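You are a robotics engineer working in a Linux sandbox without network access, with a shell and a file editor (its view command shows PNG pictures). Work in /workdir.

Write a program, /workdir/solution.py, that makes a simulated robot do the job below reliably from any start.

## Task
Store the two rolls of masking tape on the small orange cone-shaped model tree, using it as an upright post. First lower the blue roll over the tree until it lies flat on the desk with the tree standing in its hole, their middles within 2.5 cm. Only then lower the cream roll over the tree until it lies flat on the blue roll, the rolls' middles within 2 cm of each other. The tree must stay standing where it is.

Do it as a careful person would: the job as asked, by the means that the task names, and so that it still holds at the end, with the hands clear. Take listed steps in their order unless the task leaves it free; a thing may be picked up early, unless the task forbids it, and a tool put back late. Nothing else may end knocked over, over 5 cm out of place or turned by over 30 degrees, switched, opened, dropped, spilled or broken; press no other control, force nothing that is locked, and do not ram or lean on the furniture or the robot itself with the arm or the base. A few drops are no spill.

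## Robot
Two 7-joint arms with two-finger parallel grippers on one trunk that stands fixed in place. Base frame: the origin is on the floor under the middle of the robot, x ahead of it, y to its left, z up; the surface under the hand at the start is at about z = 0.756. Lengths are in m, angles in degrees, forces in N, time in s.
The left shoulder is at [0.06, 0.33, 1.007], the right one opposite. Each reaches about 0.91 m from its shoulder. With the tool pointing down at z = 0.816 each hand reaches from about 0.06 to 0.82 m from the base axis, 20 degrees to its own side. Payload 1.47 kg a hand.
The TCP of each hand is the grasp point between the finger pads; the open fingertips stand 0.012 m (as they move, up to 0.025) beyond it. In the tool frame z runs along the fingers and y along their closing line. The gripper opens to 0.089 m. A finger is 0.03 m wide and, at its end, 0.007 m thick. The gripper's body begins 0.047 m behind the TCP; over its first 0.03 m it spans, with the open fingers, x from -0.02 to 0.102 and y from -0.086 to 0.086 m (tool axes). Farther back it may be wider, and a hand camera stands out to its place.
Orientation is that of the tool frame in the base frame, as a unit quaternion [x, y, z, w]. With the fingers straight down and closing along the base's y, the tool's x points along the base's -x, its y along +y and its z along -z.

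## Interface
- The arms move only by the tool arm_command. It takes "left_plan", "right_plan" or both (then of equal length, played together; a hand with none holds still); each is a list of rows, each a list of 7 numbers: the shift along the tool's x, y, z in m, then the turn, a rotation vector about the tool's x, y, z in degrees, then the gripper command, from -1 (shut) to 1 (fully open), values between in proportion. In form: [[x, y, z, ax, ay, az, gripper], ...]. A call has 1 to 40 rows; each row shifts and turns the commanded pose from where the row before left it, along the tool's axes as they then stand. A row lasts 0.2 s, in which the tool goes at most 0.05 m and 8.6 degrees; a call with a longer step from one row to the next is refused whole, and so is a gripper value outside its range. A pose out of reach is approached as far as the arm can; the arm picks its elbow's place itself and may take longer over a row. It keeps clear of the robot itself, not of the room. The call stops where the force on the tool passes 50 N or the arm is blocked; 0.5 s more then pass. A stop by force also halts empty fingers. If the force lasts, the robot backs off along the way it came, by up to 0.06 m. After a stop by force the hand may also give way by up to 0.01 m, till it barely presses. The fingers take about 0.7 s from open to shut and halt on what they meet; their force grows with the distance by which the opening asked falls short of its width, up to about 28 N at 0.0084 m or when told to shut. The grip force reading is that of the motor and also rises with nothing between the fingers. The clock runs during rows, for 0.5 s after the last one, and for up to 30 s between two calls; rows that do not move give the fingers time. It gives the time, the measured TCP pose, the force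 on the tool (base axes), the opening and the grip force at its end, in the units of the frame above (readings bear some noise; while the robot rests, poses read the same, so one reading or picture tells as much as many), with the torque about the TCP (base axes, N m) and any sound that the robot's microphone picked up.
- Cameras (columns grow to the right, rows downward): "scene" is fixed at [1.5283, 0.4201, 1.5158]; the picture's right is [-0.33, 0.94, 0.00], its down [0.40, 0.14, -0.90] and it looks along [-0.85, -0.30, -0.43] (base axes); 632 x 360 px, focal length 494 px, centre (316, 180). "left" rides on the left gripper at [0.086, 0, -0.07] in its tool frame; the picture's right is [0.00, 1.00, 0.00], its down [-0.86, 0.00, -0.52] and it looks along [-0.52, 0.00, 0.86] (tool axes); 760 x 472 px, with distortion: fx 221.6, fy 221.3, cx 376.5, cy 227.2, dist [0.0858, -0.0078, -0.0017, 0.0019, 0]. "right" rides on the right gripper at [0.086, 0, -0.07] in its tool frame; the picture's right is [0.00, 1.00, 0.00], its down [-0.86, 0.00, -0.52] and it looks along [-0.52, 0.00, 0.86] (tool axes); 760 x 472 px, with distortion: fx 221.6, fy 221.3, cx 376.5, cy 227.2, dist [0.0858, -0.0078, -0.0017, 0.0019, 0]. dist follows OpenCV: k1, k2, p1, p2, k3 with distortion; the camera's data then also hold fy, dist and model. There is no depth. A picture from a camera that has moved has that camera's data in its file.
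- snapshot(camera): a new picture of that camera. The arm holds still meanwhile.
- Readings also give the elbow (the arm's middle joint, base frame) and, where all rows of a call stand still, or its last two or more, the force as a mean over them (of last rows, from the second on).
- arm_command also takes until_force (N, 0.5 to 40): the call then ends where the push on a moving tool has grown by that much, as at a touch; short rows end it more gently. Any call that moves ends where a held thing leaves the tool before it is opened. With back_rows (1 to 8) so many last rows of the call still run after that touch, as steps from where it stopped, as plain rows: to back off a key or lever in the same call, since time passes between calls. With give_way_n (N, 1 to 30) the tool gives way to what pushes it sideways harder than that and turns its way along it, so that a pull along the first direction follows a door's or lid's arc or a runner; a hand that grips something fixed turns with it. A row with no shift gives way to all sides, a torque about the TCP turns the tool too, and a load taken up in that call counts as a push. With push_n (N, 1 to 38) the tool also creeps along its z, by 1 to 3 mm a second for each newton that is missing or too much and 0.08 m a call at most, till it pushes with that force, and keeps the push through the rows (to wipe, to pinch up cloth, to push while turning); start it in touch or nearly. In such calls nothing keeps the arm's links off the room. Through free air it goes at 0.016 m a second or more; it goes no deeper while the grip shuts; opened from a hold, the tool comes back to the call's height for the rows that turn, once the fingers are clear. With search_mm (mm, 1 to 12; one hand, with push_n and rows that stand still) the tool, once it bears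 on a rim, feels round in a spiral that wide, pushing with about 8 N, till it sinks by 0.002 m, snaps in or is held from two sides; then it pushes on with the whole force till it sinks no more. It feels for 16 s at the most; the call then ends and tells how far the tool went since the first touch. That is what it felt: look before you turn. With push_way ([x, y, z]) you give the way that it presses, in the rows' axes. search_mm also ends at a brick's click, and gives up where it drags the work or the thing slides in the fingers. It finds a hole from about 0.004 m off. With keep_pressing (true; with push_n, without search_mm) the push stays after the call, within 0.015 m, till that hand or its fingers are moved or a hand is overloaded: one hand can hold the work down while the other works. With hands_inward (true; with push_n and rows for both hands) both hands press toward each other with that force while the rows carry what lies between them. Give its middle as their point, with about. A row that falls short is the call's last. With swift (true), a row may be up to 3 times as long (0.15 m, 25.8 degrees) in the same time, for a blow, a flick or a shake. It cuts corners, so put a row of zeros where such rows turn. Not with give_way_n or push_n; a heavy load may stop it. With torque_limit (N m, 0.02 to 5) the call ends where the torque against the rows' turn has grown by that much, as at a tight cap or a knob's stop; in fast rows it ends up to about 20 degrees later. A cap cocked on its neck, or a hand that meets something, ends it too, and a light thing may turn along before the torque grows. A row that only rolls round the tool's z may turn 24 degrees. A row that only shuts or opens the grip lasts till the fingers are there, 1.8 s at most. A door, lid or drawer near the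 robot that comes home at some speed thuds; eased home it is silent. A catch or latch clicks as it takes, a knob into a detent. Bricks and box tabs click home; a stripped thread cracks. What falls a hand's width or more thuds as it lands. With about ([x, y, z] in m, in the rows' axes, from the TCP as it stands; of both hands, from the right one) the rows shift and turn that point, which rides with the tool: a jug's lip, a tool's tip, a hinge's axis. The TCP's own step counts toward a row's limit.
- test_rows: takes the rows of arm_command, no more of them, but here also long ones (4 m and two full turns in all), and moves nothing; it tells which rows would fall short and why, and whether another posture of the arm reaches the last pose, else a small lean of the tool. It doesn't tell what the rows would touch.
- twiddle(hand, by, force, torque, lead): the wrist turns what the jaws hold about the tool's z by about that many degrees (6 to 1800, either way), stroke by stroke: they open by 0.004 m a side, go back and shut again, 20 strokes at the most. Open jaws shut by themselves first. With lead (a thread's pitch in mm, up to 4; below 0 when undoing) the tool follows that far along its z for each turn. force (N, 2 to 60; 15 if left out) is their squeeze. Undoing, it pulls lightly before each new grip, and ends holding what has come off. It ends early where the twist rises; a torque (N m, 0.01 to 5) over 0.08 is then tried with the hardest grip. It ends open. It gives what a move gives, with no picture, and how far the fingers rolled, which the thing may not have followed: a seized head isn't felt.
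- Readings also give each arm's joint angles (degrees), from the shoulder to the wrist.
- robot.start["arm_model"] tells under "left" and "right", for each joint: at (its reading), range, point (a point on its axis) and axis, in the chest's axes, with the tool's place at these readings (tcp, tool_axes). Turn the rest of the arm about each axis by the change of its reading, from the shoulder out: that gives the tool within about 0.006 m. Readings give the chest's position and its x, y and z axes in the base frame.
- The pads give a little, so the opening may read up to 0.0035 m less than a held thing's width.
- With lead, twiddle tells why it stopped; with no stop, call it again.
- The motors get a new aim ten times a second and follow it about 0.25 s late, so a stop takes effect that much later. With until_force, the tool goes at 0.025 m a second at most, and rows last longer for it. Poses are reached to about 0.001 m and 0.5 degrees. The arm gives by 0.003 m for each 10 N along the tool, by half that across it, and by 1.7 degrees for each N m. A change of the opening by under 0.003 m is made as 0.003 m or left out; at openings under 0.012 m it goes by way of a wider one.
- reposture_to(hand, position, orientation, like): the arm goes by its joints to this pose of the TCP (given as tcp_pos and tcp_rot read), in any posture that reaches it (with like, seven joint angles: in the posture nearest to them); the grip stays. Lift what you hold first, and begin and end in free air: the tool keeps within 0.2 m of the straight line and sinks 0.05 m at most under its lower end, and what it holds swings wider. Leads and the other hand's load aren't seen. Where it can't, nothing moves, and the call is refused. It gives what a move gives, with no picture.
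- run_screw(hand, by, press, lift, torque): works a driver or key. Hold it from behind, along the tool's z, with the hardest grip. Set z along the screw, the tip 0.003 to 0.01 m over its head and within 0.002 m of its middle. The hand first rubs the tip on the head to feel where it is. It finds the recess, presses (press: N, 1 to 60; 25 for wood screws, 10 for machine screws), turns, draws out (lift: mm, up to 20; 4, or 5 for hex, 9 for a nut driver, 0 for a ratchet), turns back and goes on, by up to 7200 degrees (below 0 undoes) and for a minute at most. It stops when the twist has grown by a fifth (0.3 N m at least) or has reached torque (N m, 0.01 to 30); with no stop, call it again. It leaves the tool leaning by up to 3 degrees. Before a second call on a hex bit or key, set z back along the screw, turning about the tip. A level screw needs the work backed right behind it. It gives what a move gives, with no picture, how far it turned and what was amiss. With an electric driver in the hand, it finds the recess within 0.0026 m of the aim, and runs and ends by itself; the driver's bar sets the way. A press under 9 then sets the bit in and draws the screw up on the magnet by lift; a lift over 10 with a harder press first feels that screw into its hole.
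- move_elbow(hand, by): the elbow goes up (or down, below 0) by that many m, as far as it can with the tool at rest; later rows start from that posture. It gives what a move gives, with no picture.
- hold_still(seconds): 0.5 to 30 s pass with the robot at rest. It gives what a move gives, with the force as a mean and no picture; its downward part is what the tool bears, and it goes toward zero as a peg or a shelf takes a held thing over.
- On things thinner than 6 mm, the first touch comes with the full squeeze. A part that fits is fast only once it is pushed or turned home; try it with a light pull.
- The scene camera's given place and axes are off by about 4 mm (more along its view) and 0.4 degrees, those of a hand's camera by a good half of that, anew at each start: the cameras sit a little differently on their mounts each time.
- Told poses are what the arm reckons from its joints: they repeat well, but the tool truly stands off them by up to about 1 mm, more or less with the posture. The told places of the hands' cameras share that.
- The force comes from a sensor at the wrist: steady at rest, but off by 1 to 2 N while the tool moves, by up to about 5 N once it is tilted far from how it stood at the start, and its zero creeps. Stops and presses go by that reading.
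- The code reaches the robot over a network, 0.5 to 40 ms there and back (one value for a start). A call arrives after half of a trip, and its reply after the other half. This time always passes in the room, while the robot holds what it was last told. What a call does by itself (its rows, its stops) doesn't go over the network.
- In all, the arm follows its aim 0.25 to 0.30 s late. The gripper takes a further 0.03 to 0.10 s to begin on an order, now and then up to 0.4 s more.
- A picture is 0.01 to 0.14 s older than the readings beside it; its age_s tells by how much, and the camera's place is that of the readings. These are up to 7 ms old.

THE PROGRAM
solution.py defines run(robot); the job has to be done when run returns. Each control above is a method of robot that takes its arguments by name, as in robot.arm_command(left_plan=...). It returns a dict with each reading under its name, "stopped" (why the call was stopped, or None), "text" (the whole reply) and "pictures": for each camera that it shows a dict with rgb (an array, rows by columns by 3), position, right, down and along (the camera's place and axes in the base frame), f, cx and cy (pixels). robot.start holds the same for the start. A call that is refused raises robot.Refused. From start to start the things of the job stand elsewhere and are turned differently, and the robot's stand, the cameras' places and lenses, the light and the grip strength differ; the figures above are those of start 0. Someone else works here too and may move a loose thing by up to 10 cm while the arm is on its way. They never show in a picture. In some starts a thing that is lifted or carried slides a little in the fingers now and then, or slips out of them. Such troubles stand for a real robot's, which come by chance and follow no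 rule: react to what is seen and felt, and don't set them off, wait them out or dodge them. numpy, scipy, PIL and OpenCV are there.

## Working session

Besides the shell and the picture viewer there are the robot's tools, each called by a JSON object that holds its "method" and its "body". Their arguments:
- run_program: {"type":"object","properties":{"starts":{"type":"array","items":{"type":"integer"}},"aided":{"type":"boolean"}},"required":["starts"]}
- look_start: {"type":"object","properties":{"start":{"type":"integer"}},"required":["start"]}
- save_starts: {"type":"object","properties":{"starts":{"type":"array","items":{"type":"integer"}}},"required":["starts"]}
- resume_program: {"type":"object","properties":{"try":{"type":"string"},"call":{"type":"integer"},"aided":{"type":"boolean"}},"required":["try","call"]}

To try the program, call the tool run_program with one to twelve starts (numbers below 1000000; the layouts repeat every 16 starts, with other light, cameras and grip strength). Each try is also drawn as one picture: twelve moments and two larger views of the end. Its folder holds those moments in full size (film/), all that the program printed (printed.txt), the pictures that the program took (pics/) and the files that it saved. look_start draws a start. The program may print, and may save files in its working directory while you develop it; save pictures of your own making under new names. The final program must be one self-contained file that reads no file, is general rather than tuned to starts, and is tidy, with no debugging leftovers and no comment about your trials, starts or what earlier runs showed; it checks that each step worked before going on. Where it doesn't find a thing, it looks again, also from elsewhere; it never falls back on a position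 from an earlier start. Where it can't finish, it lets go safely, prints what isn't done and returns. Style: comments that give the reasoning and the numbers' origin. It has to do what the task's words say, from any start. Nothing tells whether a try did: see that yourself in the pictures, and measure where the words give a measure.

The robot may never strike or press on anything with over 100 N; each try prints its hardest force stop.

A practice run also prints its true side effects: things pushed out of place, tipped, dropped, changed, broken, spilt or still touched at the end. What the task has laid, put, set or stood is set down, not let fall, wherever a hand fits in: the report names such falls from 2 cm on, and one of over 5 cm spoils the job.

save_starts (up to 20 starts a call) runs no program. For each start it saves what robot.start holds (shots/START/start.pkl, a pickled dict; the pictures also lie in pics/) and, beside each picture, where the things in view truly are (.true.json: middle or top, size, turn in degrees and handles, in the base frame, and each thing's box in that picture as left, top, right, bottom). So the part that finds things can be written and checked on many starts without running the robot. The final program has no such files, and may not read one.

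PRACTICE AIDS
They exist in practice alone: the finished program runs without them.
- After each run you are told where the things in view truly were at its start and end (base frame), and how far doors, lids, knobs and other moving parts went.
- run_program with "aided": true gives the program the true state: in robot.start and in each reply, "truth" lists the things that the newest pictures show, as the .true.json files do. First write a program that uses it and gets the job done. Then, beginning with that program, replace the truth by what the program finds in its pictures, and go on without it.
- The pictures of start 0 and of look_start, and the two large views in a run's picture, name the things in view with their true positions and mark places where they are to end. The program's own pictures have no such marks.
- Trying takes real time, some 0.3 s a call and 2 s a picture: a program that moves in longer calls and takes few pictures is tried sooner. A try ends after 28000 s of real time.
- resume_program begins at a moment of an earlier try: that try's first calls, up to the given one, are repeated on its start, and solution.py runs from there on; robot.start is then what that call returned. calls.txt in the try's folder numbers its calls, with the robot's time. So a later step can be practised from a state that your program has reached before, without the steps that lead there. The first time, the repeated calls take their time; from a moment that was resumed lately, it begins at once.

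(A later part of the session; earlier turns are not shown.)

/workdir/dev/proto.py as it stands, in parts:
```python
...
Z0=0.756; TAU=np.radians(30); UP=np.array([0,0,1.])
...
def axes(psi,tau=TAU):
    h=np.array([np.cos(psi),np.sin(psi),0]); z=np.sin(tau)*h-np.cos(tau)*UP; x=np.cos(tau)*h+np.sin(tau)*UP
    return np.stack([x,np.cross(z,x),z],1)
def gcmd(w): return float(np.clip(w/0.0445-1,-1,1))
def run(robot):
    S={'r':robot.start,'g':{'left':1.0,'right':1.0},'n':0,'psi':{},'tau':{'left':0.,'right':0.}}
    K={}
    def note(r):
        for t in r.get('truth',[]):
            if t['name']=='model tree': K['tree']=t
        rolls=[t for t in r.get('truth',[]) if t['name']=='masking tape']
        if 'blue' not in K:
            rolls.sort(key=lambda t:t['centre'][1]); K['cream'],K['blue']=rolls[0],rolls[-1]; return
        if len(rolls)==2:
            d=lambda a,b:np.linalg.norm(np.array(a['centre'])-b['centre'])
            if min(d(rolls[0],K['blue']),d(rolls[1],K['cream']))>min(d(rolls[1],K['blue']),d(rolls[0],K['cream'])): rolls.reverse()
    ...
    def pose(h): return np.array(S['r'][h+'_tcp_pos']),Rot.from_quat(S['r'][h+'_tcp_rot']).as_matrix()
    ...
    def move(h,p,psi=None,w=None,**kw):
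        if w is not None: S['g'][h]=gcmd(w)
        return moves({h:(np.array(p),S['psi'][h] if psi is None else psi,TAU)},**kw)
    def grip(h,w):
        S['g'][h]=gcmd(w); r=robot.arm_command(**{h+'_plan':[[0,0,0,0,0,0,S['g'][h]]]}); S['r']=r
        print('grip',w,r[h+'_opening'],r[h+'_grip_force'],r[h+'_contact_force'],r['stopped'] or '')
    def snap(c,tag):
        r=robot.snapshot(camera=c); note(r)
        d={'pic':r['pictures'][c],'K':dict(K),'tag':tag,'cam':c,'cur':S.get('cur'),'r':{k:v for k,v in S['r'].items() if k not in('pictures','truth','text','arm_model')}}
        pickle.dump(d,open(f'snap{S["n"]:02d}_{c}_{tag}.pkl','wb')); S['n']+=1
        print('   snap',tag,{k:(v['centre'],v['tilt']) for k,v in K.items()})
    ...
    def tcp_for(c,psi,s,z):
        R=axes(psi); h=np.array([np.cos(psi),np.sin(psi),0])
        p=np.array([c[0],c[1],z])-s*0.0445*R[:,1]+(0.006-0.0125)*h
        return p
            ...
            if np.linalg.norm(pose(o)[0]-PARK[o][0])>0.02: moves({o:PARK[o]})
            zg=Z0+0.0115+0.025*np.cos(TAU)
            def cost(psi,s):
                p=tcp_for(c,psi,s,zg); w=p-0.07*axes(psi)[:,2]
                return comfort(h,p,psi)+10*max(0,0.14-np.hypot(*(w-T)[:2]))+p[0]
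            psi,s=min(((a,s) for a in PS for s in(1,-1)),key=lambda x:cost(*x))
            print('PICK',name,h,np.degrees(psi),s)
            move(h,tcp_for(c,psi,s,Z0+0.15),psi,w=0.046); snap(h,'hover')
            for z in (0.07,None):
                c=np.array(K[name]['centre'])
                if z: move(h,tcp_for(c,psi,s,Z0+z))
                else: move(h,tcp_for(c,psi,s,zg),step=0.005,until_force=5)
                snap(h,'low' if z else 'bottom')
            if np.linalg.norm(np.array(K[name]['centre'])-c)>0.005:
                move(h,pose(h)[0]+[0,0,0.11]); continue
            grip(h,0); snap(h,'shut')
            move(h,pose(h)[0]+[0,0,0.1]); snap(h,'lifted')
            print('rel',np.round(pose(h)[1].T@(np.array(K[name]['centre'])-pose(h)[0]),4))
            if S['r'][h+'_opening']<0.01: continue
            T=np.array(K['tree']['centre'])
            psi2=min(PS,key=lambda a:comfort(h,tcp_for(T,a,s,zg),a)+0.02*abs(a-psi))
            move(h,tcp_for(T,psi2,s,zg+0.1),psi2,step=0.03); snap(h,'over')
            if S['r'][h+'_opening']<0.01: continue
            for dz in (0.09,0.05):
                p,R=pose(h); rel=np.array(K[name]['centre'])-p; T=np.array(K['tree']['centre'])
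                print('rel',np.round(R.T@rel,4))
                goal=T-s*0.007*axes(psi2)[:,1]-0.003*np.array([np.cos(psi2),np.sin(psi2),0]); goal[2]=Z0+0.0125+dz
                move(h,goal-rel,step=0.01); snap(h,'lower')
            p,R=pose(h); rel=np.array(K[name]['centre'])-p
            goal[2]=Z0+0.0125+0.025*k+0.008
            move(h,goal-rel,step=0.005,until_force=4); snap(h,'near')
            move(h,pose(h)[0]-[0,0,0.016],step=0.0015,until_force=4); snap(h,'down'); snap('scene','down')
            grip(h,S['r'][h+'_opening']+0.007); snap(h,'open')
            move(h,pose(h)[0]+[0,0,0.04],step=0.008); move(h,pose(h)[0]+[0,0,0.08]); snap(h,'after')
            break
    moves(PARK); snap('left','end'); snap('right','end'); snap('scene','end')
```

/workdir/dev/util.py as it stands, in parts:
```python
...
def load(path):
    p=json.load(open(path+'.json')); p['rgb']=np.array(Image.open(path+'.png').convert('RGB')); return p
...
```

```bash
cd /workdir/runs && cut -c1-250 003_start7/printed.txt | sed "s/'//g" | head -70
```

```text
left az 16.27838614820722 [-66.8, -17.8, 44.3, 118.2, 12.7, 75.1, 152.7]
right az 38.281399337035985 [25.6, 8.1, 14.2, 84.0, -2.0, 88.1, -140.3]
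t=1.8 left to [0.36  0.447 0.956] 180 err [-0.3 -0.1  0. ] 0.2 q [-60.2, -35.2, 34.1, 145.0, 20.6, 66.7, 140.3] elb [0.019, 0.1999, 1.271] F [-0.1, 0.1, 0.0] o 0.0888 0.0 
t=1.8 right to [ 0.36  -0.012  0.956] 180 err [-0.1 -0.1 -0.2] 0.1 q [28.4, -5.7, 17.8, 124.9, 1.9, 60.6, -134.8] elb [0.0709, -0.3061, 1.3042] F [-0.2, -0.1, 0.3] o 0.0888 0.1 
t=5.1 left to [0.36  0.46  0.956] 108 err [-0.2  0.1  0.4] 0.1 q [-46.9, -29.5, 21.0, 144.5, 11.2, 63.9, 74.6] elb [0.0038, 0.2431, 1.2859] F [-0.1, 0.0, -0.1] o 0.0888 0.0 
t=5.1 right to [ 0.36  -0.46   0.956] 108 err [ 0.1 -0.5 -0.4] 0.3 q [-7.1, -28.2, -14.7, 144.5, -7.8, 63.3, -124.5] elb [-0.034, -0.3319, 1.2891] F [0.1, 0.0, 0.1] o 0.0888 0.1 
t=10.8 left to [0.36  0.46  0.956] -80 err [0.2 0.4 0. ] 0.3 q [15.8, -27.0, -51.3, 137.9, 7.8, 71.1, -113.1] elb [-0.0291, 0.3979, 1.2831] F [-0.4, 0.0, 0.0] o 0.0888 0.0 
t=10.8 right to [ 0.36  -0.46   0.956] 80 err [ 0.1  0.  -0.8] 0.4 q [-8.7, -18.9, -29.6, 137.6, 18.2, 73.3, -123.5] elb [0.0049, -0.348, 1.2988] F [-0.3, -0.1, 0.1] o 0.0888 0.1 
   snap park {tree: ([0.412, 0.199, 0.796], 0), cream: ([0.489, -0.033, 0.768], 0), blue: ([0.474, 0.339, 0.768], 0)}
   snap park {tree: ([0.412, 0.199, 0.796], 0), cream: ([0.489, -0.033, 0.768], 0), blue: ([0.474, 0.339, 0.768], 0)}
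PICK blue left -59.99999999999999 -1
t=12.4 left to [0.432 0.322 0.906] -60 err [-0.7 -1.  -0.8] 0.3 q [23.3, -23.9, -34.1, 153.5, 24.1, 38.5, -87.6] elb [-0.0011, 0.3881, 1.2921] F [-0.4, -0.2, 0.0] o 0.046 0.1 
   snap hover {tree: ([0.412, 0.199, 0.796], 0), cream: ([0.489, -0.033, 0.768], 0), blue: ([0.474, 0.339, 0.768], 0)}
t=13.8 left to [0.432 0.322 0.826] -60 err [0.8 1.9 0.9] 0.6 q [37.8, -9.9, -46.6, 155.1, 47.3, 28.3, -110.8] elb [0.0721, 0.3688, 1.302] F [-0.5, 0.2, 0.0] o 0.046 0.0 
   snap low {tree: ([0.412, 0.199, 0.796], 0), cream: ([0.489, -0.033, 0.768], 0), blue: ([0.474, 0.339, 0.768], 0)}
t=15.9 left to [0.432 0.322 0.789] -60 err [-0.1 -1.4 -0.3] 0.2 q [41.3, 2.1, -48.4, 152.4, 67.2, 31.7, -127.2] elb [0.12, 0.329, 1.299] F [-0.4, 0.1, 0.1] o 0.046 0.1 
   snap bottom {tree: ([0.412, 0.199, 0.796], 0), cream: ([0.489, -0.033, 0.768], 0), blue: ([0.474, 0.339, 0.768], 0)}
grip 0 0.0211 25.5 [-0.8, -0.4, 0.9] 
   snap shut {tree: ([0.412, 0.199, 0.796], 0), cream: ([0.489, -0.033, 0.768], 0), blue: ([0.475, 0.338, 0.769], 0)}
t=18.3 left to [0.432 0.321 0.889] -60 err [-0.9 -0.1 -0.2] 0.3 q [26.9, -22.4, -37.7, 154.9, 26.4, 35.1, -90.6] elb [0.0088, 0.3921, 1.2941] F [-0.6, 0.0, -1.0] o 0.0211 24.8 
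   snap lifted {tree: ([0.412, 0.199, 0.796], 0), cream: ([0.489, -0.033, 0.768], 0), blue: ([0.474, 0.338, 0.869], 1)}
rel [-0.0043 -0.0456  0.0204]
t=20.9 left to [0.417 0.154 0.889] 15 err [ 1.2  0.2 -0.4] 0.2 q [-26.4, -34.6, 66.2, 157.0, 19.1, 21.0, 39.1] elb [-0.0521, 0.2209, 1.2601] F [-0.3, 0.0, -0.7] o 0.0211 24.7 
   snap over {tree: ([0.412, 0.199, 0.796], 0), cream: ([0.489, -0.033, 0.768], 0), blue: ([0.416, 0.2, 0.863], 8)}
rel [-0.0047 -0.0445  0.0272]
t=21.8 left to [0.413 0.146 0.884] 15 err [ 0.4 -0.2 -0.2] 0.2 q [-26.1, -34.6, 67.9, 157.0, 19.3, 20.8, 40.5] elb [-0.053, 0.22, 1.259] F [-0.1, -0.3, -1.0] o 0.0211 25.0 
   snap lower {tree: ([0.412, 0.199, 0.796], 0), cream: ([0.489, -0.033, 0.768], 0), blue: ([0.411, 0.192, 0.858], 8)}
rel [-0.0049 -0.0454  0.0272]
t=23.2 left to [0.414 0.145 0.845] 15 err [-0.7 -0.2  0.4] 0.2 q [-36.0, -30.3, 79.8, 158.6, 17.8, 12.1, 44.6] elb [-0.0232, 0.206, 1.2652] F [-0.1, -0.2, -0.9] o 0.0211 24.8 
   snap lower {tree: ([0.412, 0.199, 0.796], 0), cream: ([0.489, -0.033, 0.768], 0), blue: ([0.41, 0.191, 0.819], 8)}
t=25.6 left to [0.414 0.146 0.802] 15 err [-1.   0.2 -0.2] 0.4 q [-53.3, -27.6, 98.1, 158.9, 16.0, 3.2, 48.4] elb [0.0171, 0.185, 1.2631] F [-0.4, 0.0, -1.3] o 0.0211 24.9 
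   snap near {tree: ([0.412, 0.199, 0.796], 0), cream: ([0.489, -0.033, 0.768], 0), blue: ([0.41, 0.192, 0.776], 7)}
t=27.1 left to [0.413 0.146 0.786] 15 err [ 0.6 -0.9 12.1] 0.3 q [-55.3, -28.4, 100.7, 158.7, 16.0, 2.1, 49.2] elb [0.0179, 0.179, 1.2599] F [-0.4, 0.0, -1.0] o 0.0208 24.8 stopped in row 5 (left hand): the force on the tool changed by as much as was
   snap down {tree: ([0.412, 0.199, 0.796], 0), cream: ([0.489, -0.033, 0.768], 0), blue: ([0.41, 0.191, 0.775], 6)}
   snap down {tree: ([0.412, 0.199, 0.796], 0), cream: ([0.489, -0.033, 0.768], 0), blue: ([0.41, 0.191, 0.775], 6)}
grip 0.0278 0.0281 0.1 [-0.3, -0.1, 0.0] 
   snap open {tree: ([0.412, 0.199, 0.796], 0), cream: ([0.489, -0.033, 0.768], 0), blue: ([0.409, 0.191, 0.768], 0)}
t=29.9 left to [0.414 0.146 0.838] 15 err [-1.2 -0.5  0.5] 0.3 q [-37.9, -29.4, 81.8, 158.9, 17.3, 10.4, 45.3] elb [-0.017, 0.2049, 1.2659] F [-0.5, -0.2, -0.4] o 0.0281 0.0 
t=31.1 left to [0.413 0.146 0.919] 15 err [ 0.1 -0.9  0.2] 0.3 q [-21.1, -38.1, 60.3, 154.3, 18.4, 28.7, 38.6] elb [-0.0729, 0.2297, 1.2539] F [-0.3, -0.3, 0.0] o 0.0281 0.2 
   snap after {tree: ([0.412, 0.199, 0.796], 0), cream: ([0.489, -0.033, 0.768], 0), blue: ([0.409, 0.191, 0.768], 0)}
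PICK cream left -29.999999999999996 -1
t=33.3 left to [ 0.461 -0.068  0.906] -30 err [ 0.6 -0.1  0.2] 0.3 q [-78.7, -14.7, 125.0, 129.6, 8.5, 13.6, 12.3] elb [0.0819, 0.22, 1.2831] F [-0.7, -0.4, 0.0] o 0.046 0.1 
   snap hover {tree: ([0.412, 0.199, 0.796], 0), cream: ([0.489, -0.033, 0.768], 0), blue: ([0.409, 0.191, 0.768], 0)}
t=34.4 left to [ 0.461 -0.068  0.826] -30 err [ 0.5  0.2 -0.5] 0.2 q [-97.5, -23.9, 146.9, 130.7, 22.7, 1.4, 2.4] elb [0.1092, 0.1761, 1.2568] F [-0.7, -0.2, -0.1] o 0.046 0.0 
   snap low {tree: ([0.412, 0.199, 0.796], 0), cream: ([0.489, -0.033, 0.768], 0), blue: ([0.409, 0.191, 0.768], 0)}
t=36.6 left to [ 0.461 -0.068  0.789] -30 err [-1.2 -0.5 -0.2] 0.4 q [-106.8, -28.0, 157.6, 130.3, 25.0, -4.5, 0.3] elb [0.1311, 0.1631, 1.2431] F [-0.3, -0.3, 0.0] o 0.046 0.1 
   snap bottom {tree: ([0.412, 0.199, 0.796], 0), cream: ([0.489, -0.033, 0.768], 0), blue: ([0.409, 0.191, 0.768], 0)}
grip 0 0.0216 25.0 [-0.6, -0.3, 0.3] 
   snap shut {tree: ([0.412, 0.199, 0.796], 0), cream: ([0.489, -0.033, 0.769], 0), blue: ([0.409, 0.191, 0.768], 0)}
t=38.9 left to [ 0.46  -0.069  0.889] -30 err [-0.6 -0.3  0. ] 0.3 q [-79.3, -17.6, 126.7, 130.5, 15.5, 10.8, 7.8] elb [0.079, 0.2059, 1.2771] F [-0.5, -0.3, -0.9] o 0.0216 24.4 
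   snap lifted {tree: ([0.412, 0.199, 0.796], 0), cream: ([0.488, -0.033, 0.869], 1), blue: ([0.409, 0.191, 0.768], 0)}
rel [-0.0044 -0.0453  0.021 ]
t=41.1 left to [0.417 0.154 0.889] 15 err [ 0.4 -0.7  0.7] 0.2 q [-26.3, -35.3, 66.4, 157.0, 21.5, 21.3, 36.9] elb [-0.0548, 0.22, 1.2581] F [-0.5, -0.4, -0.9] o 0.0216 24.9 
   snap over {tree: ([0.412, 0.199, 0.796], 0), cream: ([0.413, 0.199, 0.869], 0), blue: ([0.409, 0.191, 0.768], 0)}
rel [-0.0042 -0.0451  0.0216]
t=42.0 left to [0.416 0.146 0.879] 15 err [0.4 0.9 0. ] 0.4 q [-28.5, -34.6, 70.4, 156.9, 21.1, 19.8, 39.1] elb [-0.0501, 0.214, 1.2581] F [0.0, -0.3, -1.2] o 0.0216 24.7 
   snap lower {tree: ([0.412, 0.199, 0.796], 0), cream: ([0.411, 0.193, 0.859], 1), blue: ([0.409, 0.191, 0.768], 0)}
rel [-0.0043 -0.0456  0.0214]
t=43.6 left to [0.416 0.145 0.839] 15 err [-0.  -0.9 -0.2] 0.6 q [-39.5, -29.8, 83.3, 157.8, 19.7, 11.4, 43.2] elb [-0.0151, 0.2009, 1.2639] F [-0.2, -0.4, -1.0] o 0.0216 24.8 
   snap lower {tree: ([0.412, 0.199, 0.796], 0), cream: ([0.41, 0.19, 0.818], 1), blue: ([0.409, 0.191, 0.768], 0)}
t=45.0 left to [0.417 0.146 0.822] 15 err [-0.1  0.3  0.3] 0.3 q [-46.0, -29.1, 90.5, 158.3, 19.1, 7.2, 45.0] elb [-0.002, 0.1909, 1.2631] F [-0.1, -0.2, -1.3] o 0.0216 25.0 
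   snap near {tree: ([0.412, 0.199, 0.796], 0), cream: ([0.412, 0.192, 0.802], 1), blue: ([0.409, 0.191, 0.768], 0)}
t=47.1 left to [0.417 0.146 0.806] 15 err [0.7 0.2 7.8] 0.2 q [-49.6, -28.3, 94.1, 158.5, 18.6, 4.9, 45.1] elb [0.0079, 0.1879, 1.263] F [-0.8, -0.4, 0.6] o 0.0216 24.6 stopped in row 8 (left hand): the force on the tool changed by as much as was ask
   snap down {tree: ([0.412, 0.199, 0.796], 0), cream: ([0.413, 0.192, 0.794], 1), blue: ([0.409, 0.191, 0.768], 0)}
   snap down {tree: ([0.412, 0.199, 0.796], 0), cream: ([0.413, 0.192, 0.794], 1), blue: ([0.409, 0.191, 0.768], 0)}
grip 0.0286 0.0288 0.1 [-0.5, -0.4, 0.3] 
   snap open {tree: ([0.412, 0.199, 0.796], 0), cream: ([0.413, 0.192, 0.793], 0), blue: ([0.409, 0.191, 0.768], 0)}
t=49.9 left to [0.417 0.147 0.854] 15 err [-0.7  0.1  0.3] 0.4 q [-34.7, -31.5, 77.8, 157.8, 20.0, 14.1, 42.0] elb [-0.029, 0.2058, 1.263] F [-0.6, -0.3, 0.0] o 0.0288 0.1 
t=51.0 left to [0.417 0.147 0.935] 15 err [ 0.3  0.  -0.2] 0.6 q [-21.1, -39.7, 58.3, 152.8, 20.0, 31.5, 35.5] elb [-0.0789, 0.2291, 1.25] F [-0.1, -0.3, -0.3] o 0.0288 0.0 
   snap after {tree: ([0.412, 0.199, 0.796], 0), cream: ([0.413, 0.192, 0.793], 0), blue: ([0.409, 0.191, 0.768], 0)}
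```

View /workdir/runs/003_start0/film.png

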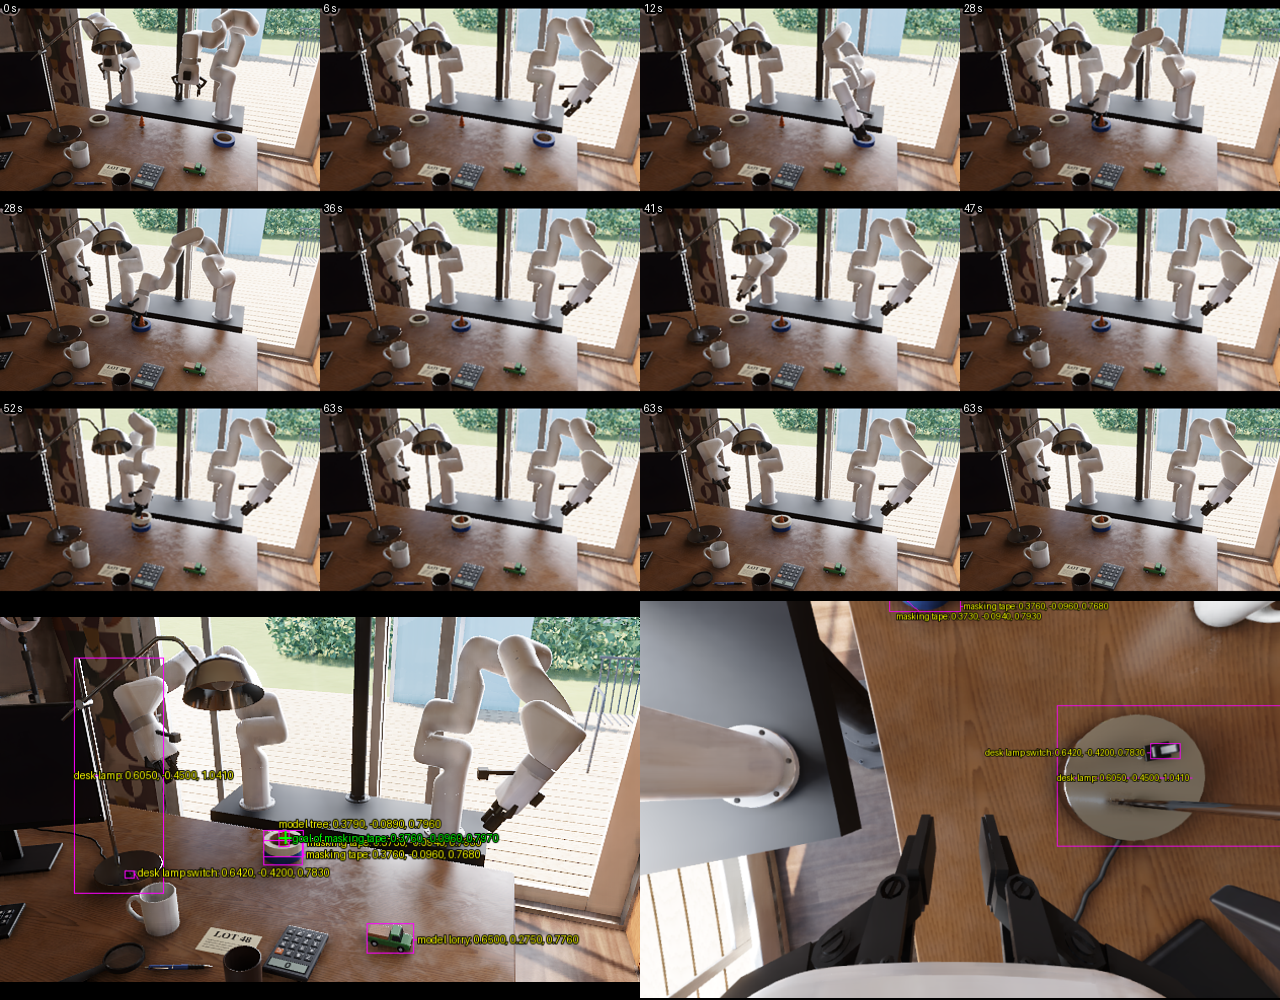

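```bash
cd /workdir/runs && for s in 0 11; do grep -E "snap|PICK|rel|grip|stopped" 003_start$s/printed.txt | sed "s/'//g;s/snap//" | cut -c1-150; done; python3 - <<'EOF'
import pickle,glob,numpy as np
from PIL import Image
fs=sorted(glob.glob('/workdir/runs/003_start7/snap*left*.pkl'))
print([f.split('/')[-1] for f in fs])
sel=[1,2,3,5,6,8,10,12,13,15,18,24]
ims=[pickle.load(open(fs[i],'rb'))['pic']['rgb'] for i in sel]
im=Image.fromarray(np.vstack([np.hstack(ims[i:i+3]) for i in range(0,12,3)])); im.resize((1824,1510)).save('/tmp/a.png')
EOF
```

```text
    park {tree: ([0.379, -0.089, 0.796], 0), cream: ([0.402, -0.36, 0.768], 0), blue: ([0.368, 0.372, 0.768], 0)}
    park {tree: ([0.379, -0.089, 0.796], 0), cream: ([0.402, -0.36, 0.768], 0), blue: ([0.368, 0.372, 0.768], 0)}
PICK blue left 75.0 -1
    hover {tree: ([0.379, -0.089, 0.796], 0), cream: ([0.402, -0.36, 0.768], 0), blue: ([0.368, 0.372, 0.768], 0)}
    low {tree: ([0.379, -0.089, 0.796], 0), cream: ([0.402, -0.36, 0.768], 0), blue: ([0.368, 0.372, 0.768], 0)}
    bottom {tree: ([0.379, -0.089, 0.796], 0), cream: ([0.402, -0.36, 0.768], 0), blue: ([0.368, 0.372, 0.768], 0)}
grip 0 0.0208 28.0 [-0.2, -0.1, 0.3] 
    shut {tree: ([0.379, -0.089, 0.796], 0), cream: ([0.402, -0.36, 0.768], 0), blue: ([0.368, 0.372, 0.769], 0)}
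    lifted {tree: ([0.379, -0.089, 0.796], 0), cream: ([0.402, -0.36, 0.768], 0), blue: ([0.368, 0.372, 0.868], 0)}
rel [-0.0049 -0.0443  0.0221]
    over {tree: ([0.379, -0.089, 0.796], 0), cream: ([0.402, -0.36, 0.768], 0), blue: ([0.38, -0.089, 0.867], 0)}
rel [-0.0061 -0.0442  0.0217]
    lower {tree: ([0.379, -0.089, 0.796], 0), cream: ([0.402, -0.36, 0.768], 0), blue: ([0.374, -0.094, 0.858], 0)}
rel [-0.006  -0.0442  0.0215]
    lower {tree: ([0.379, -0.089, 0.796], 0), cream: ([0.402, -0.36, 0.768], 0), blue: ([0.373, -0.095, 0.819], 0)}
    near {tree: ([0.379, -0.089, 0.796], 0), cream: ([0.402, -0.36, 0.768], 0), blue: ([0.375, -0.096, 0.776], 0)}
t=27.6 left to [ 0.358 -0.137  0.782] -15 err [1.  0.  8.6] 0.3 q [-62.0, -41.7, 126.8, 126.0, 29.9, 11.9, 34.2] elb [-0.005, 0.117, 1.2051] F [0.0, 0
    down {tree: ([0.379, -0.089, 0.796], 0), cream: ([0.402, -0.36, 0.768], 0), blue: ([0.376, -0.096, 0.769], 0)}
    down {tree: ([0.379, -0.089, 0.796], 0), cream: ([0.402, -0.36, 0.768], 0), blue: ([0.376, -0.095, 0.769], 0)}
grip 0.0278 0.0279 0.1 [-0.2, 0.3, 0.0] 
    open {tree: ([0.379, -0.089, 0.796], 0), cream: ([0.402, -0.36, 0.768], 0), blue: ([0.376, -0.096, 0.768], 0)}
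    after {tree: ([0.379, -0.089, 0.796], 0), cream: ([0.402, -0.36, 0.768], 0), blue: ([0.376, -0.096, 0.768], 0)}
PICK cream right -90.0 -1
    hover {tree: ([0.379, -0.089, 0.796], 0), cream: ([0.402, -0.36, 0.768], 0), blue: ([0.376, -0.096, 0.768], 0)}
    low {tree: ([0.379, -0.089, 0.796], 0), cream: ([0.402, -0.36, 0.768], 0), blue: ([0.376, -0.096, 0.768], 0)}
    bottom {tree: ([0.379, -0.089, 0.796], 0), cream: ([0.402, -0.36, 0.768], 0), blue: ([0.376, -0.096, 0.768], 0)}
grip 0 0.0216 27.5 [0.3, -0.2, 0.3] 
    shut {tree: ([0.379, -0.089, 0.796], 0), cream: ([0.403, -0.361, 0.769], 0), blue: ([0.376, -0.096, 0.768], 0)}
    lifted {tree: ([0.379, -0.089, 0.796], 0), cream: ([0.403, -0.361, 0.869], 0), blue: ([0.376, -0.096, 0.768], 0)}
rel [-0.0045 -0.0458  0.021 ]
    over {tree: ([0.379, -0.089, 0.796], 0), cream: ([0.381, -0.088, 0.868], 0), blue: ([0.376, -0.096, 0.768], 0)}
rel [-0.0037 -0.0457  0.0213]
    lower {tree: ([0.379, -0.089, 0.796], 0), cream: ([0.373, -0.094, 0.859], 0), blue: ([0.376, -0.096, 0.768], 0)}
rel [-0.0041 -0.0453  0.021 ]
    lower {tree: ([0.379, -0.089, 0.796], 0), cream: ([0.373, -0.094, 0.818], 0), blue: ([0.376, -0.096, 0.768], 0)}
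    near {tree: ([0.379, -0.089, 0.796], 0), cream: ([0.373, -0.094, 0.802], 0), blue: ([0.376, -0.096, 0.768], 0)}
t=55.6 right to [ 0.344 -0.129  0.806] -30 err [0.4 0.1 8.1] 0.4 q [-24.6, -27.9, 78.4, 160.1, -5.9, 22.3, 89.0] elb [-0.0352, -0.2301, 1.2709] F [0.4
    down {tree: ([0.379, -0.089, 0.796], 0), cream: ([0.373, -0.094, 0.794], 0), blue: ([0.376, -0.096, 0.768], 0)}
    down {tree: ([0.379, -0.089, 0.796], 0), cream: ([0.373, -0.094, 0.794], 0), blue: ([0.376, -0.096, 0.768], 0)}
grip 0.0286 0.0288 0.1 [0.5, 0.2, 0.6] 
    open {tree: ([0.379, -0.089, 0.796], 0), cream: ([0.373, -0.094, 0.793], 0), blue: ([0.376, -0.096, 0.768], 0)}
    after {tree: ([0.379, -0.089, 0.796], 0), cream: ([0.373, -0.094, 0.793], 0), blue: ([0.376, -0.096, 0.768], 0)}
    end {tree: ([0.379, -0.089, 0.796], 0), cream: ([0.373, -0.094, 0.793], 0), blue: ([0.376, -0.096, 0.768], 0)}
    end {tree: ([0.379, -0.089, 0.796], 0), cream: ([0.373, -0.094, 0.793], 0), blue: ([0.376, -0.096, 0.768], 0)}
    end {tree: ([0.379, -0.089, 0.796], 0), cream: ([0.373, -0.094, 0.793], 0), blue: ([0.376, -0.096, 0.768], 0)}
    park {tree: ([0.315, -0.336, 0.796], 0), cream: ([0.487, -0.192, 0.768], 0), blue: ([0.366, -0.037, 0.768], 0)}
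    park {tree: ([0.315, -0.336, 0.796], 0), cream: ([0.487, -0.192, 0.768], 0), blue: ([0.366, -0.037, 0.768], 0)}
PICK blue right -29.999999999999996 -1
    hover {tree: ([0.315, -0.336, 0.796], 0), cream: ([0.487, -0.192, 0.768], 0), blue: ([0.366, -0.037, 0.768], 0)}
    low {tree: ([0.315, -0.336, 0.796], 0), cream: ([0.487, -0.192, 0.768], 0), blue: ([0.324, -0.08, 0.769], 0)}
t=19.0 right to [ 0.296 -0.115  0.789] -30 err [6.2 7.8 7.1] 0.2 q [-21.4, -48.6, 94.6, 158.5, 40.0, 30.6, 65.1] elb [-0.1281, -0.2001, 1.1968] F [-0.
    bottom {tree: ([0.315, -0.336, 0.796], 0), cream: ([0.487, -0.192, 0.768], 0), blue: ([0.306, -0.104, 0.768], 0)}
PICK blue right -14.999999999999998 1
    hover {tree: ([0.315, -0.336, 0.796], 0), cream: ([0.487, -0.192, 0.768], 0), blue: ([0.306, -0.104, 0.768], 0)}
    low {tree: ([0.315, -0.336, 0.796], 0), cream: ([0.487, -0.192, 0.768], 0), blue: ([0.306, -0.104, 0.768], 0)}
    bottom {tree: ([0.315, -0.336, 0.796], 0), cream: ([0.487, -0.192, 0.768], 0), blue: ([0.306, -0.104, 0.768], 0)}
grip 0 0.0217 20.4 [0.2, 0.1, 0.4] 
    shut {tree: ([0.315, -0.336, 0.796], 0), cream: ([0.487, -0.192, 0.768], 0), blue: ([0.306, -0.103, 0.769], 0)}
    lifted {tree: ([0.315, -0.336, 0.796], 0), cream: ([0.487, -0.192, 0.768], 0), blue: ([0.306, -0.103, 0.869], 1)}
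rel [-0.005   0.0447  0.0215]
    over {tree: ([0.315, -0.336, 0.796], 0), cream: ([0.487, -0.192, 0.768], 0), blue: ([0.314, -0.337, 0.867], 0)}
rel [-0.0046  0.0451  0.022 ]
    lower {tree: ([0.315, -0.336, 0.796], 0), cream: ([0.487, -0.192, 0.768], 0), blue: ([0.321, -0.331, 0.859], 0)}
rel [-0.0046  0.0452  0.0215]
    lower {tree: ([0.315, -0.336, 0.796], 0), cream: ([0.487, -0.192, 0.768], 0), blue: ([0.321, -0.332, 0.819], 1)}
    near {tree: ([0.315, -0.336, 0.796], 0), cream: ([0.487, -0.192, 0.768], 0), blue: ([0.321, -0.331, 0.776], 1)}
t=36.9 right to [ 0.362 -0.313  0.781] -75 err [ 0.2 -0.5  8.8] 0.4 q [-56.7, -44.4, 92.3, 161.7, 32.5, 30.9, 77.4] elb [-0.01, -0.128, 1.2151] F [-0.
    down {tree: ([0.315, -0.336, 0.796], 0), cream: ([0.487, -0.192, 0.768], 0), blue: ([0.321, -0.331, 0.769], 0)}
    down {tree: ([0.315, -0.336, 0.796], 0), cream: ([0.487, -0.192, 0.768], 0), blue: ([0.321, -0.331, 0.769], 0)}
grip 0.0287 0.0288 0.1 [-0.1, -0.1, 0.7] 
    open {tree: ([0.315, -0.336, 0.796], 0), cream: ([0.487, -0.192, 0.768], 0), blue: ([0.321, -0.331, 0.768], 0)}
    after {tree: ([0.315, -0.336, 0.796], 0), cream: ([0.487, -0.192, 0.768], 0), blue: ([0.321, -0.331, 0.768], 0)}
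PICK cream right -29.999999999999996 -1
    hover {tree: ([0.315, -0.336, 0.796], 0), cream: ([0.487, -0.192, 0.768], 0), blue: ([0.321, -0.331, 0.768], 0)}
    low {tree: ([0.315, -0.336, 0.796], 0), cream: ([0.487, -0.192, 0.768], 0), blue: ([0.321, -0.331, 0.768], 0)}
    bottom {tree: ([0.315, -0.336, 0.796], 0), cream: ([0.487, -0.192, 0.768], 0), blue: ([0.321, -0.331, 0.768], 0)}
grip 0 0.0217 19.9 [-0.3, -0.2, 0.4] 
    shut {tree: ([0.315, -0.336, 0.796], 0), cream: ([0.487, -0.191, 0.769], 0), blue: ([0.321, -0.331, 0.768], 0)}
    lifted {tree: ([0.315, -0.336, 0.796], 0), cream: ([0.487, -0.191, 0.869], 0), blue: ([0.321, -0.331, 0.768], 0)}
rel [-0.0044 -0.0452  0.0213]
    over {tree: ([0.315, -0.336, 0.796], 0), cream: ([0.315, -0.336, 0.868], 1), blue: ([0.321, -0.331, 0.768], 0)}
rel [-0.0041 -0.0451  0.0214]
    lower {tree: ([0.315, -0.336, 0.796], 0), cream: ([0.321, -0.34, 0.858], 0), blue: ([0.321, -0.331, 0.768], 0)}
rel [-0.0043 -0.0452  0.0218]
    lower {tree: ([0.315, -0.336, 0.796], 0), cream: ([0.32, -0.341, 0.818], 0), blue: ([0.321, -0.331, 0.768], 0)}
    near {tree: ([0.315, -0.336, 0.796], 0), cream: ([0.321, -0.341, 0.803], 0), blue: ([0.321, -0.331, 0.768], 0)}
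t=58.6 right to [ 0.363 -0.359  0.807] 75 err [0.7 0.1 7.3] 0.2 q [32.2, -18.6, -56.3, 160.6, 24.9, 36.4, -118.1] elb [0.0271, -0.4021, 1.294] F [0.0,
    down {tree: ([0.315, -0.336, 0.796], 0), cream: ([0.322, -0.34, 0.794], 0), blue: ([0.321, -0.331, 0.768], 0)}
    down {tree: ([0.315, -0.336, 0.796], 0), cream: ([0.322, -0.34, 0.794], 0), blue: ([0.321, -0.331, 0.768], 0)}
grip 0.0287 0.0288 0.0 [-0.2, 0.8, -0.2] 
    open {tree: ([0.315, -0.336, 0.796], 0), cream: ([0.322, -0.34, 0.793], 0), blue: ([0.321, -0.331, 0.768], 0)}
    after {tree: ([0.315, -0.336, 0.796], 0), cream: ([0.322, -0.34, 0.793], 0), blue: ([0.321, -0.331, 0.768], 0)}
    end {tree: ([0.315, -0.336, 0.796], 0), cream: ([0.322, -0.34, 0.793], 0), blue: ([0.321, -0.331, 0.768], 0)}
    end {tree: ([0.315, -0.336, 0.796], 0), cream: ([0.322, -0.34, 0.793], 0), blue: ([0.321, -0.331, 0.768], 0)}
    end {tree: ([0.315, -0.336, 0.796], 0), cream: ([0.322, -0.34, 0.793], 0), blue: ([0.321, -0.331, 0.768], 0)}
['snap00_left_park.pkl', 'snap02_left_hover.pkl', 'snap03_left_low.pkl', 'snap04_left_bottom.pkl', 'snap05_left_shut.pkl', 'snap06_left_lifted.pkl', 'snap07_left_over.pkl', 'snap08_left_lower.pkl', 'snap09_left_lower.pkl', 'snap10_left_near.pkl', 'snap11_left_down.pkl', 'snap13_left_open.pkl', 'snap14_left_after.pkl', 'snap15_left_hover.pkl', 'snap16_left_low.pkl', 'snap17_left_bottom.pkl', 'snap18_left_shut.pkl', 'snap19_left_lifted.pkl', 'snap20_left_over.pkl', 'snap21_left_lower.pkl', 'snap22_left_lower.pkl', 'snap23_left_near.pkl', 'snap24_left_down.pkl', 'snap26_left_open.pkl', 'snap27_left_after.pkl', 'snap28_left_end.pkl']
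```

View /tmp/a.png

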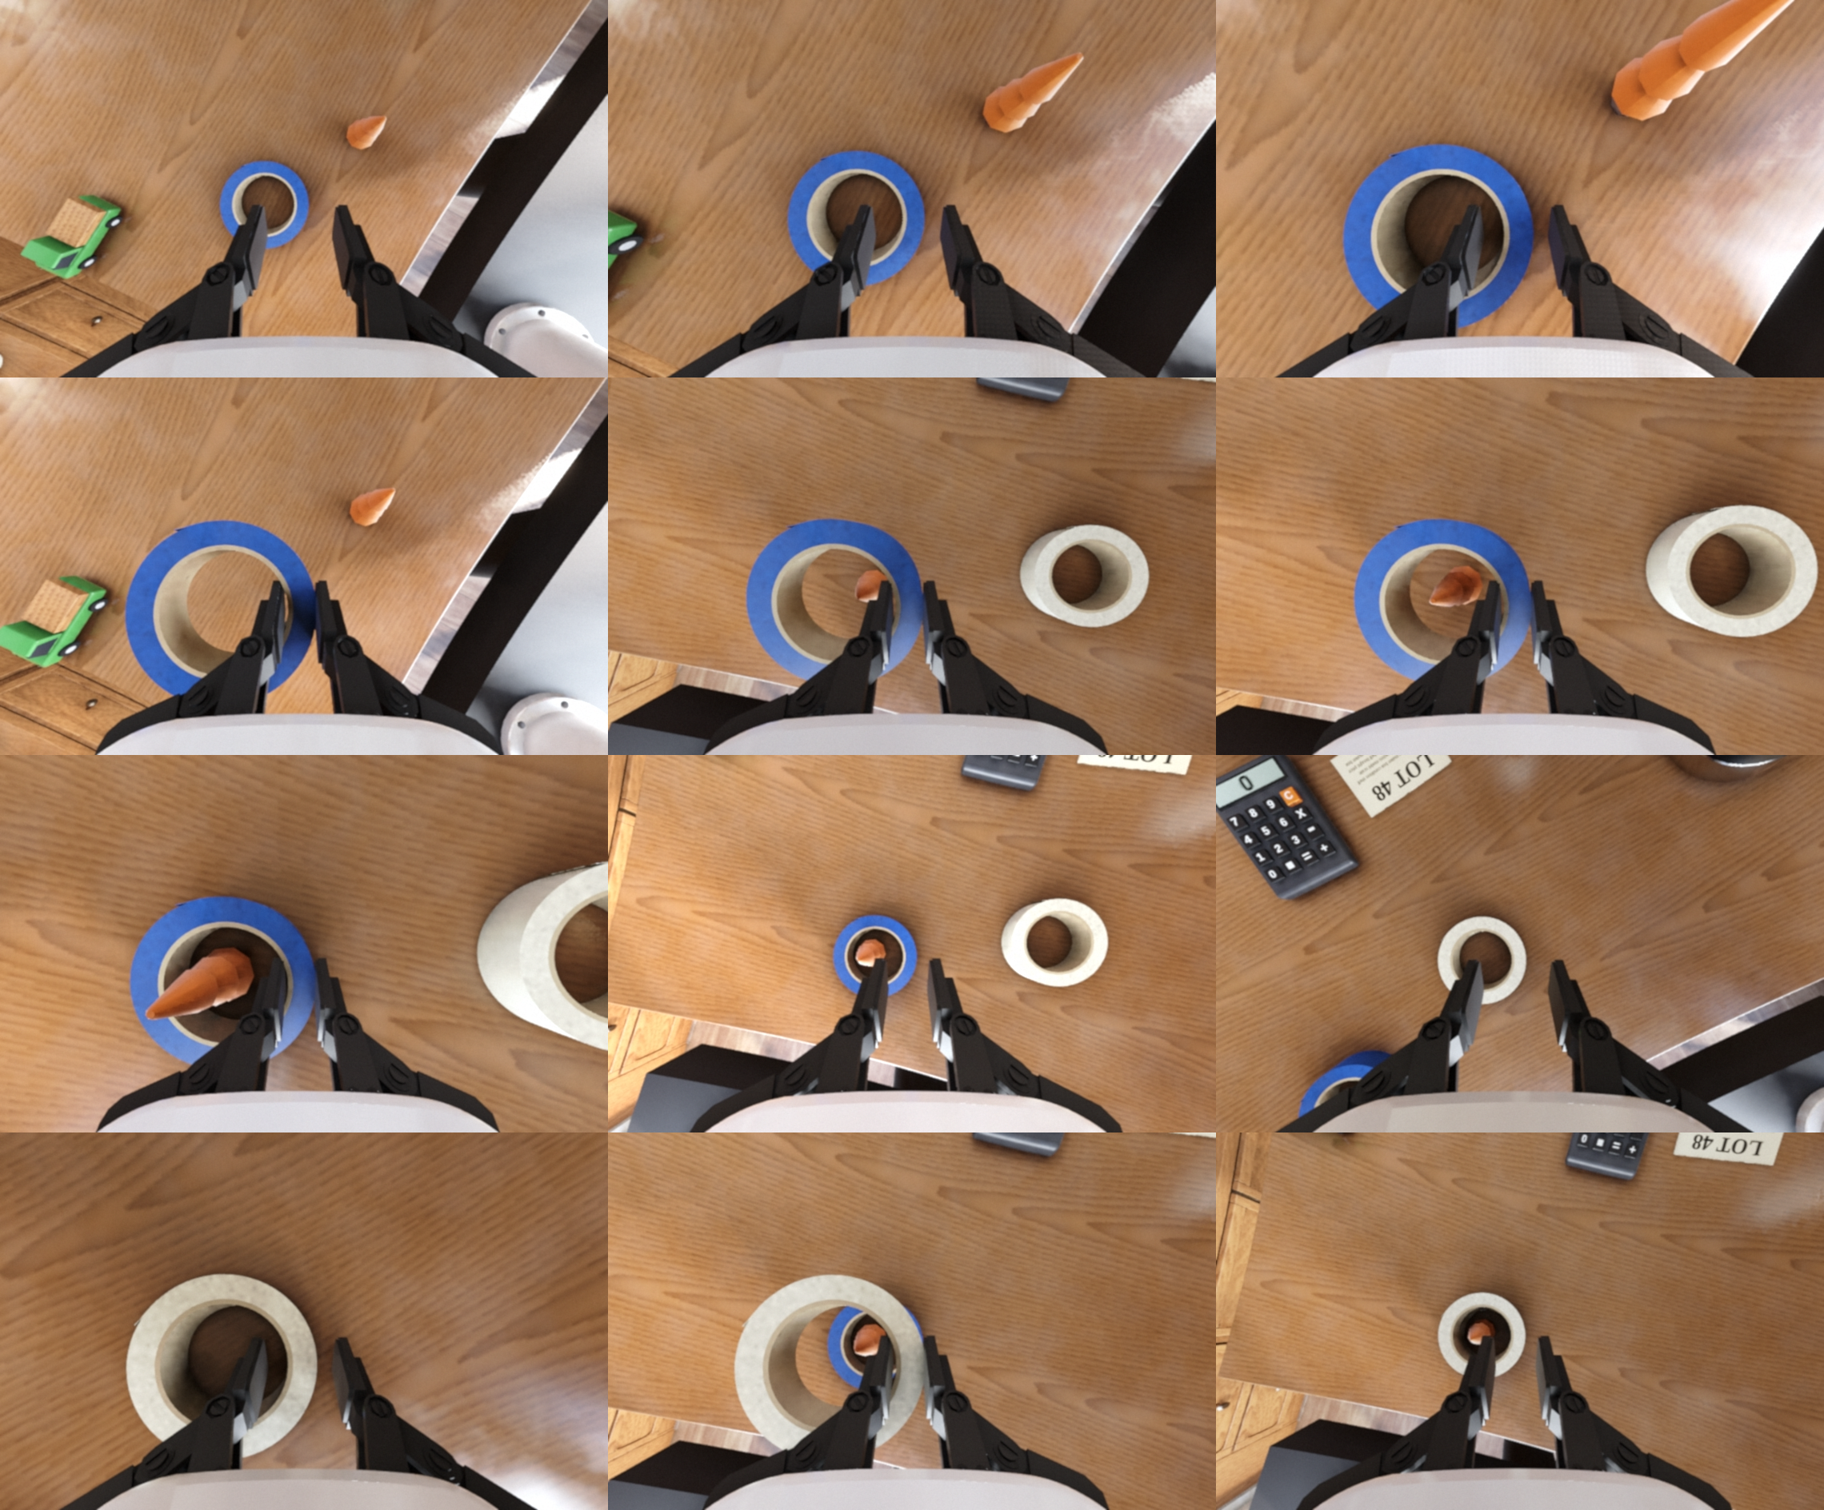

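```bash
cd /workdir && python3 - <<'EOF'
s=open('dev/proto.py').read()
s=s.replace("""            for z in (0.07,None):
                c=np.array(K[name]['centre'])
""","""            for z in (0.075,None):
                if np.linalg.norm(np.array(K[name]['centre'])-c)>0.005: break
""")
s=s.replace("""                move(h,pose(h)[0]+[0,0,0.11]); continue""","""                p=pose(h)[0]; move(h,[p[0],p[1],Z0+0.15]); snap(h,'moved'); continue""")
s=s.replace("""            move(h,tcp_for(T,psi2,s,zg+0.1),psi2,step=0.03); snap(h,'over')
            if S['r'][h+'_opening']<0.01: continue""","""            move(h,tcp_for(T,psi2,s,zg+0.1)+s*0.09*axes(psi2)[:,1],psi2,step=0.03); snap(h,'beside')
            if S['r'][h+'_opening']<0.01: snap('scene','lost'); continue
            move(h,tcp_for(T,psi2,s,zg+0.1)-s*0.007*axes(psi2)[:,1],psi2,step=0.03); snap(h,'over')
            if S['r'][h+'_opening']<0.01: snap('scene','lost'); continue""")
s=s.replace("for dz in (0.09,0.05):","for dz in (0.06,):")
s=s.replace("grip(h,0); snap(h,'shut')","grip(h,0)")
s=s.replace("""            if S['r'][h+'_opening']<0.01: continue
            T=""","""            if S['r'][h+'_opening']<0.01: snap('scene','lost'); continue
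            T=""")
s=s.replace("move(h,pose(h)[0]+[0,0,0.08]); snap(h,'after')","move(h,pose(h)[0]+[0,0,0.08]); snap(h,'after')\n            move(h,np.array([T[0],T[1],Z0+0.15])-0.085*np.array([np.cos(psi2),np.sin(psi2),0]),w=0.089); snap(h,'check')")
s=s.replace("snap('left','end'); snap('right','end'); snap('scene','end')","snap('scene','end')")
s=s.replace("snap(h,'down'); snap('scene','down')","snap(h,'down')").replace("; snap(h,'open')","")
s=s.replace("def run(robot):","def run(robot):\n    import io,contextlib\n    with open('log.txt','w') as f, contextlib.redirect_stdout(f): run2(robot)\ndef run2(robot):")
open('dev/proto.py','w').write(s)
EOF
cp dev/proto.py solution.py
```

```text
(no output)
```

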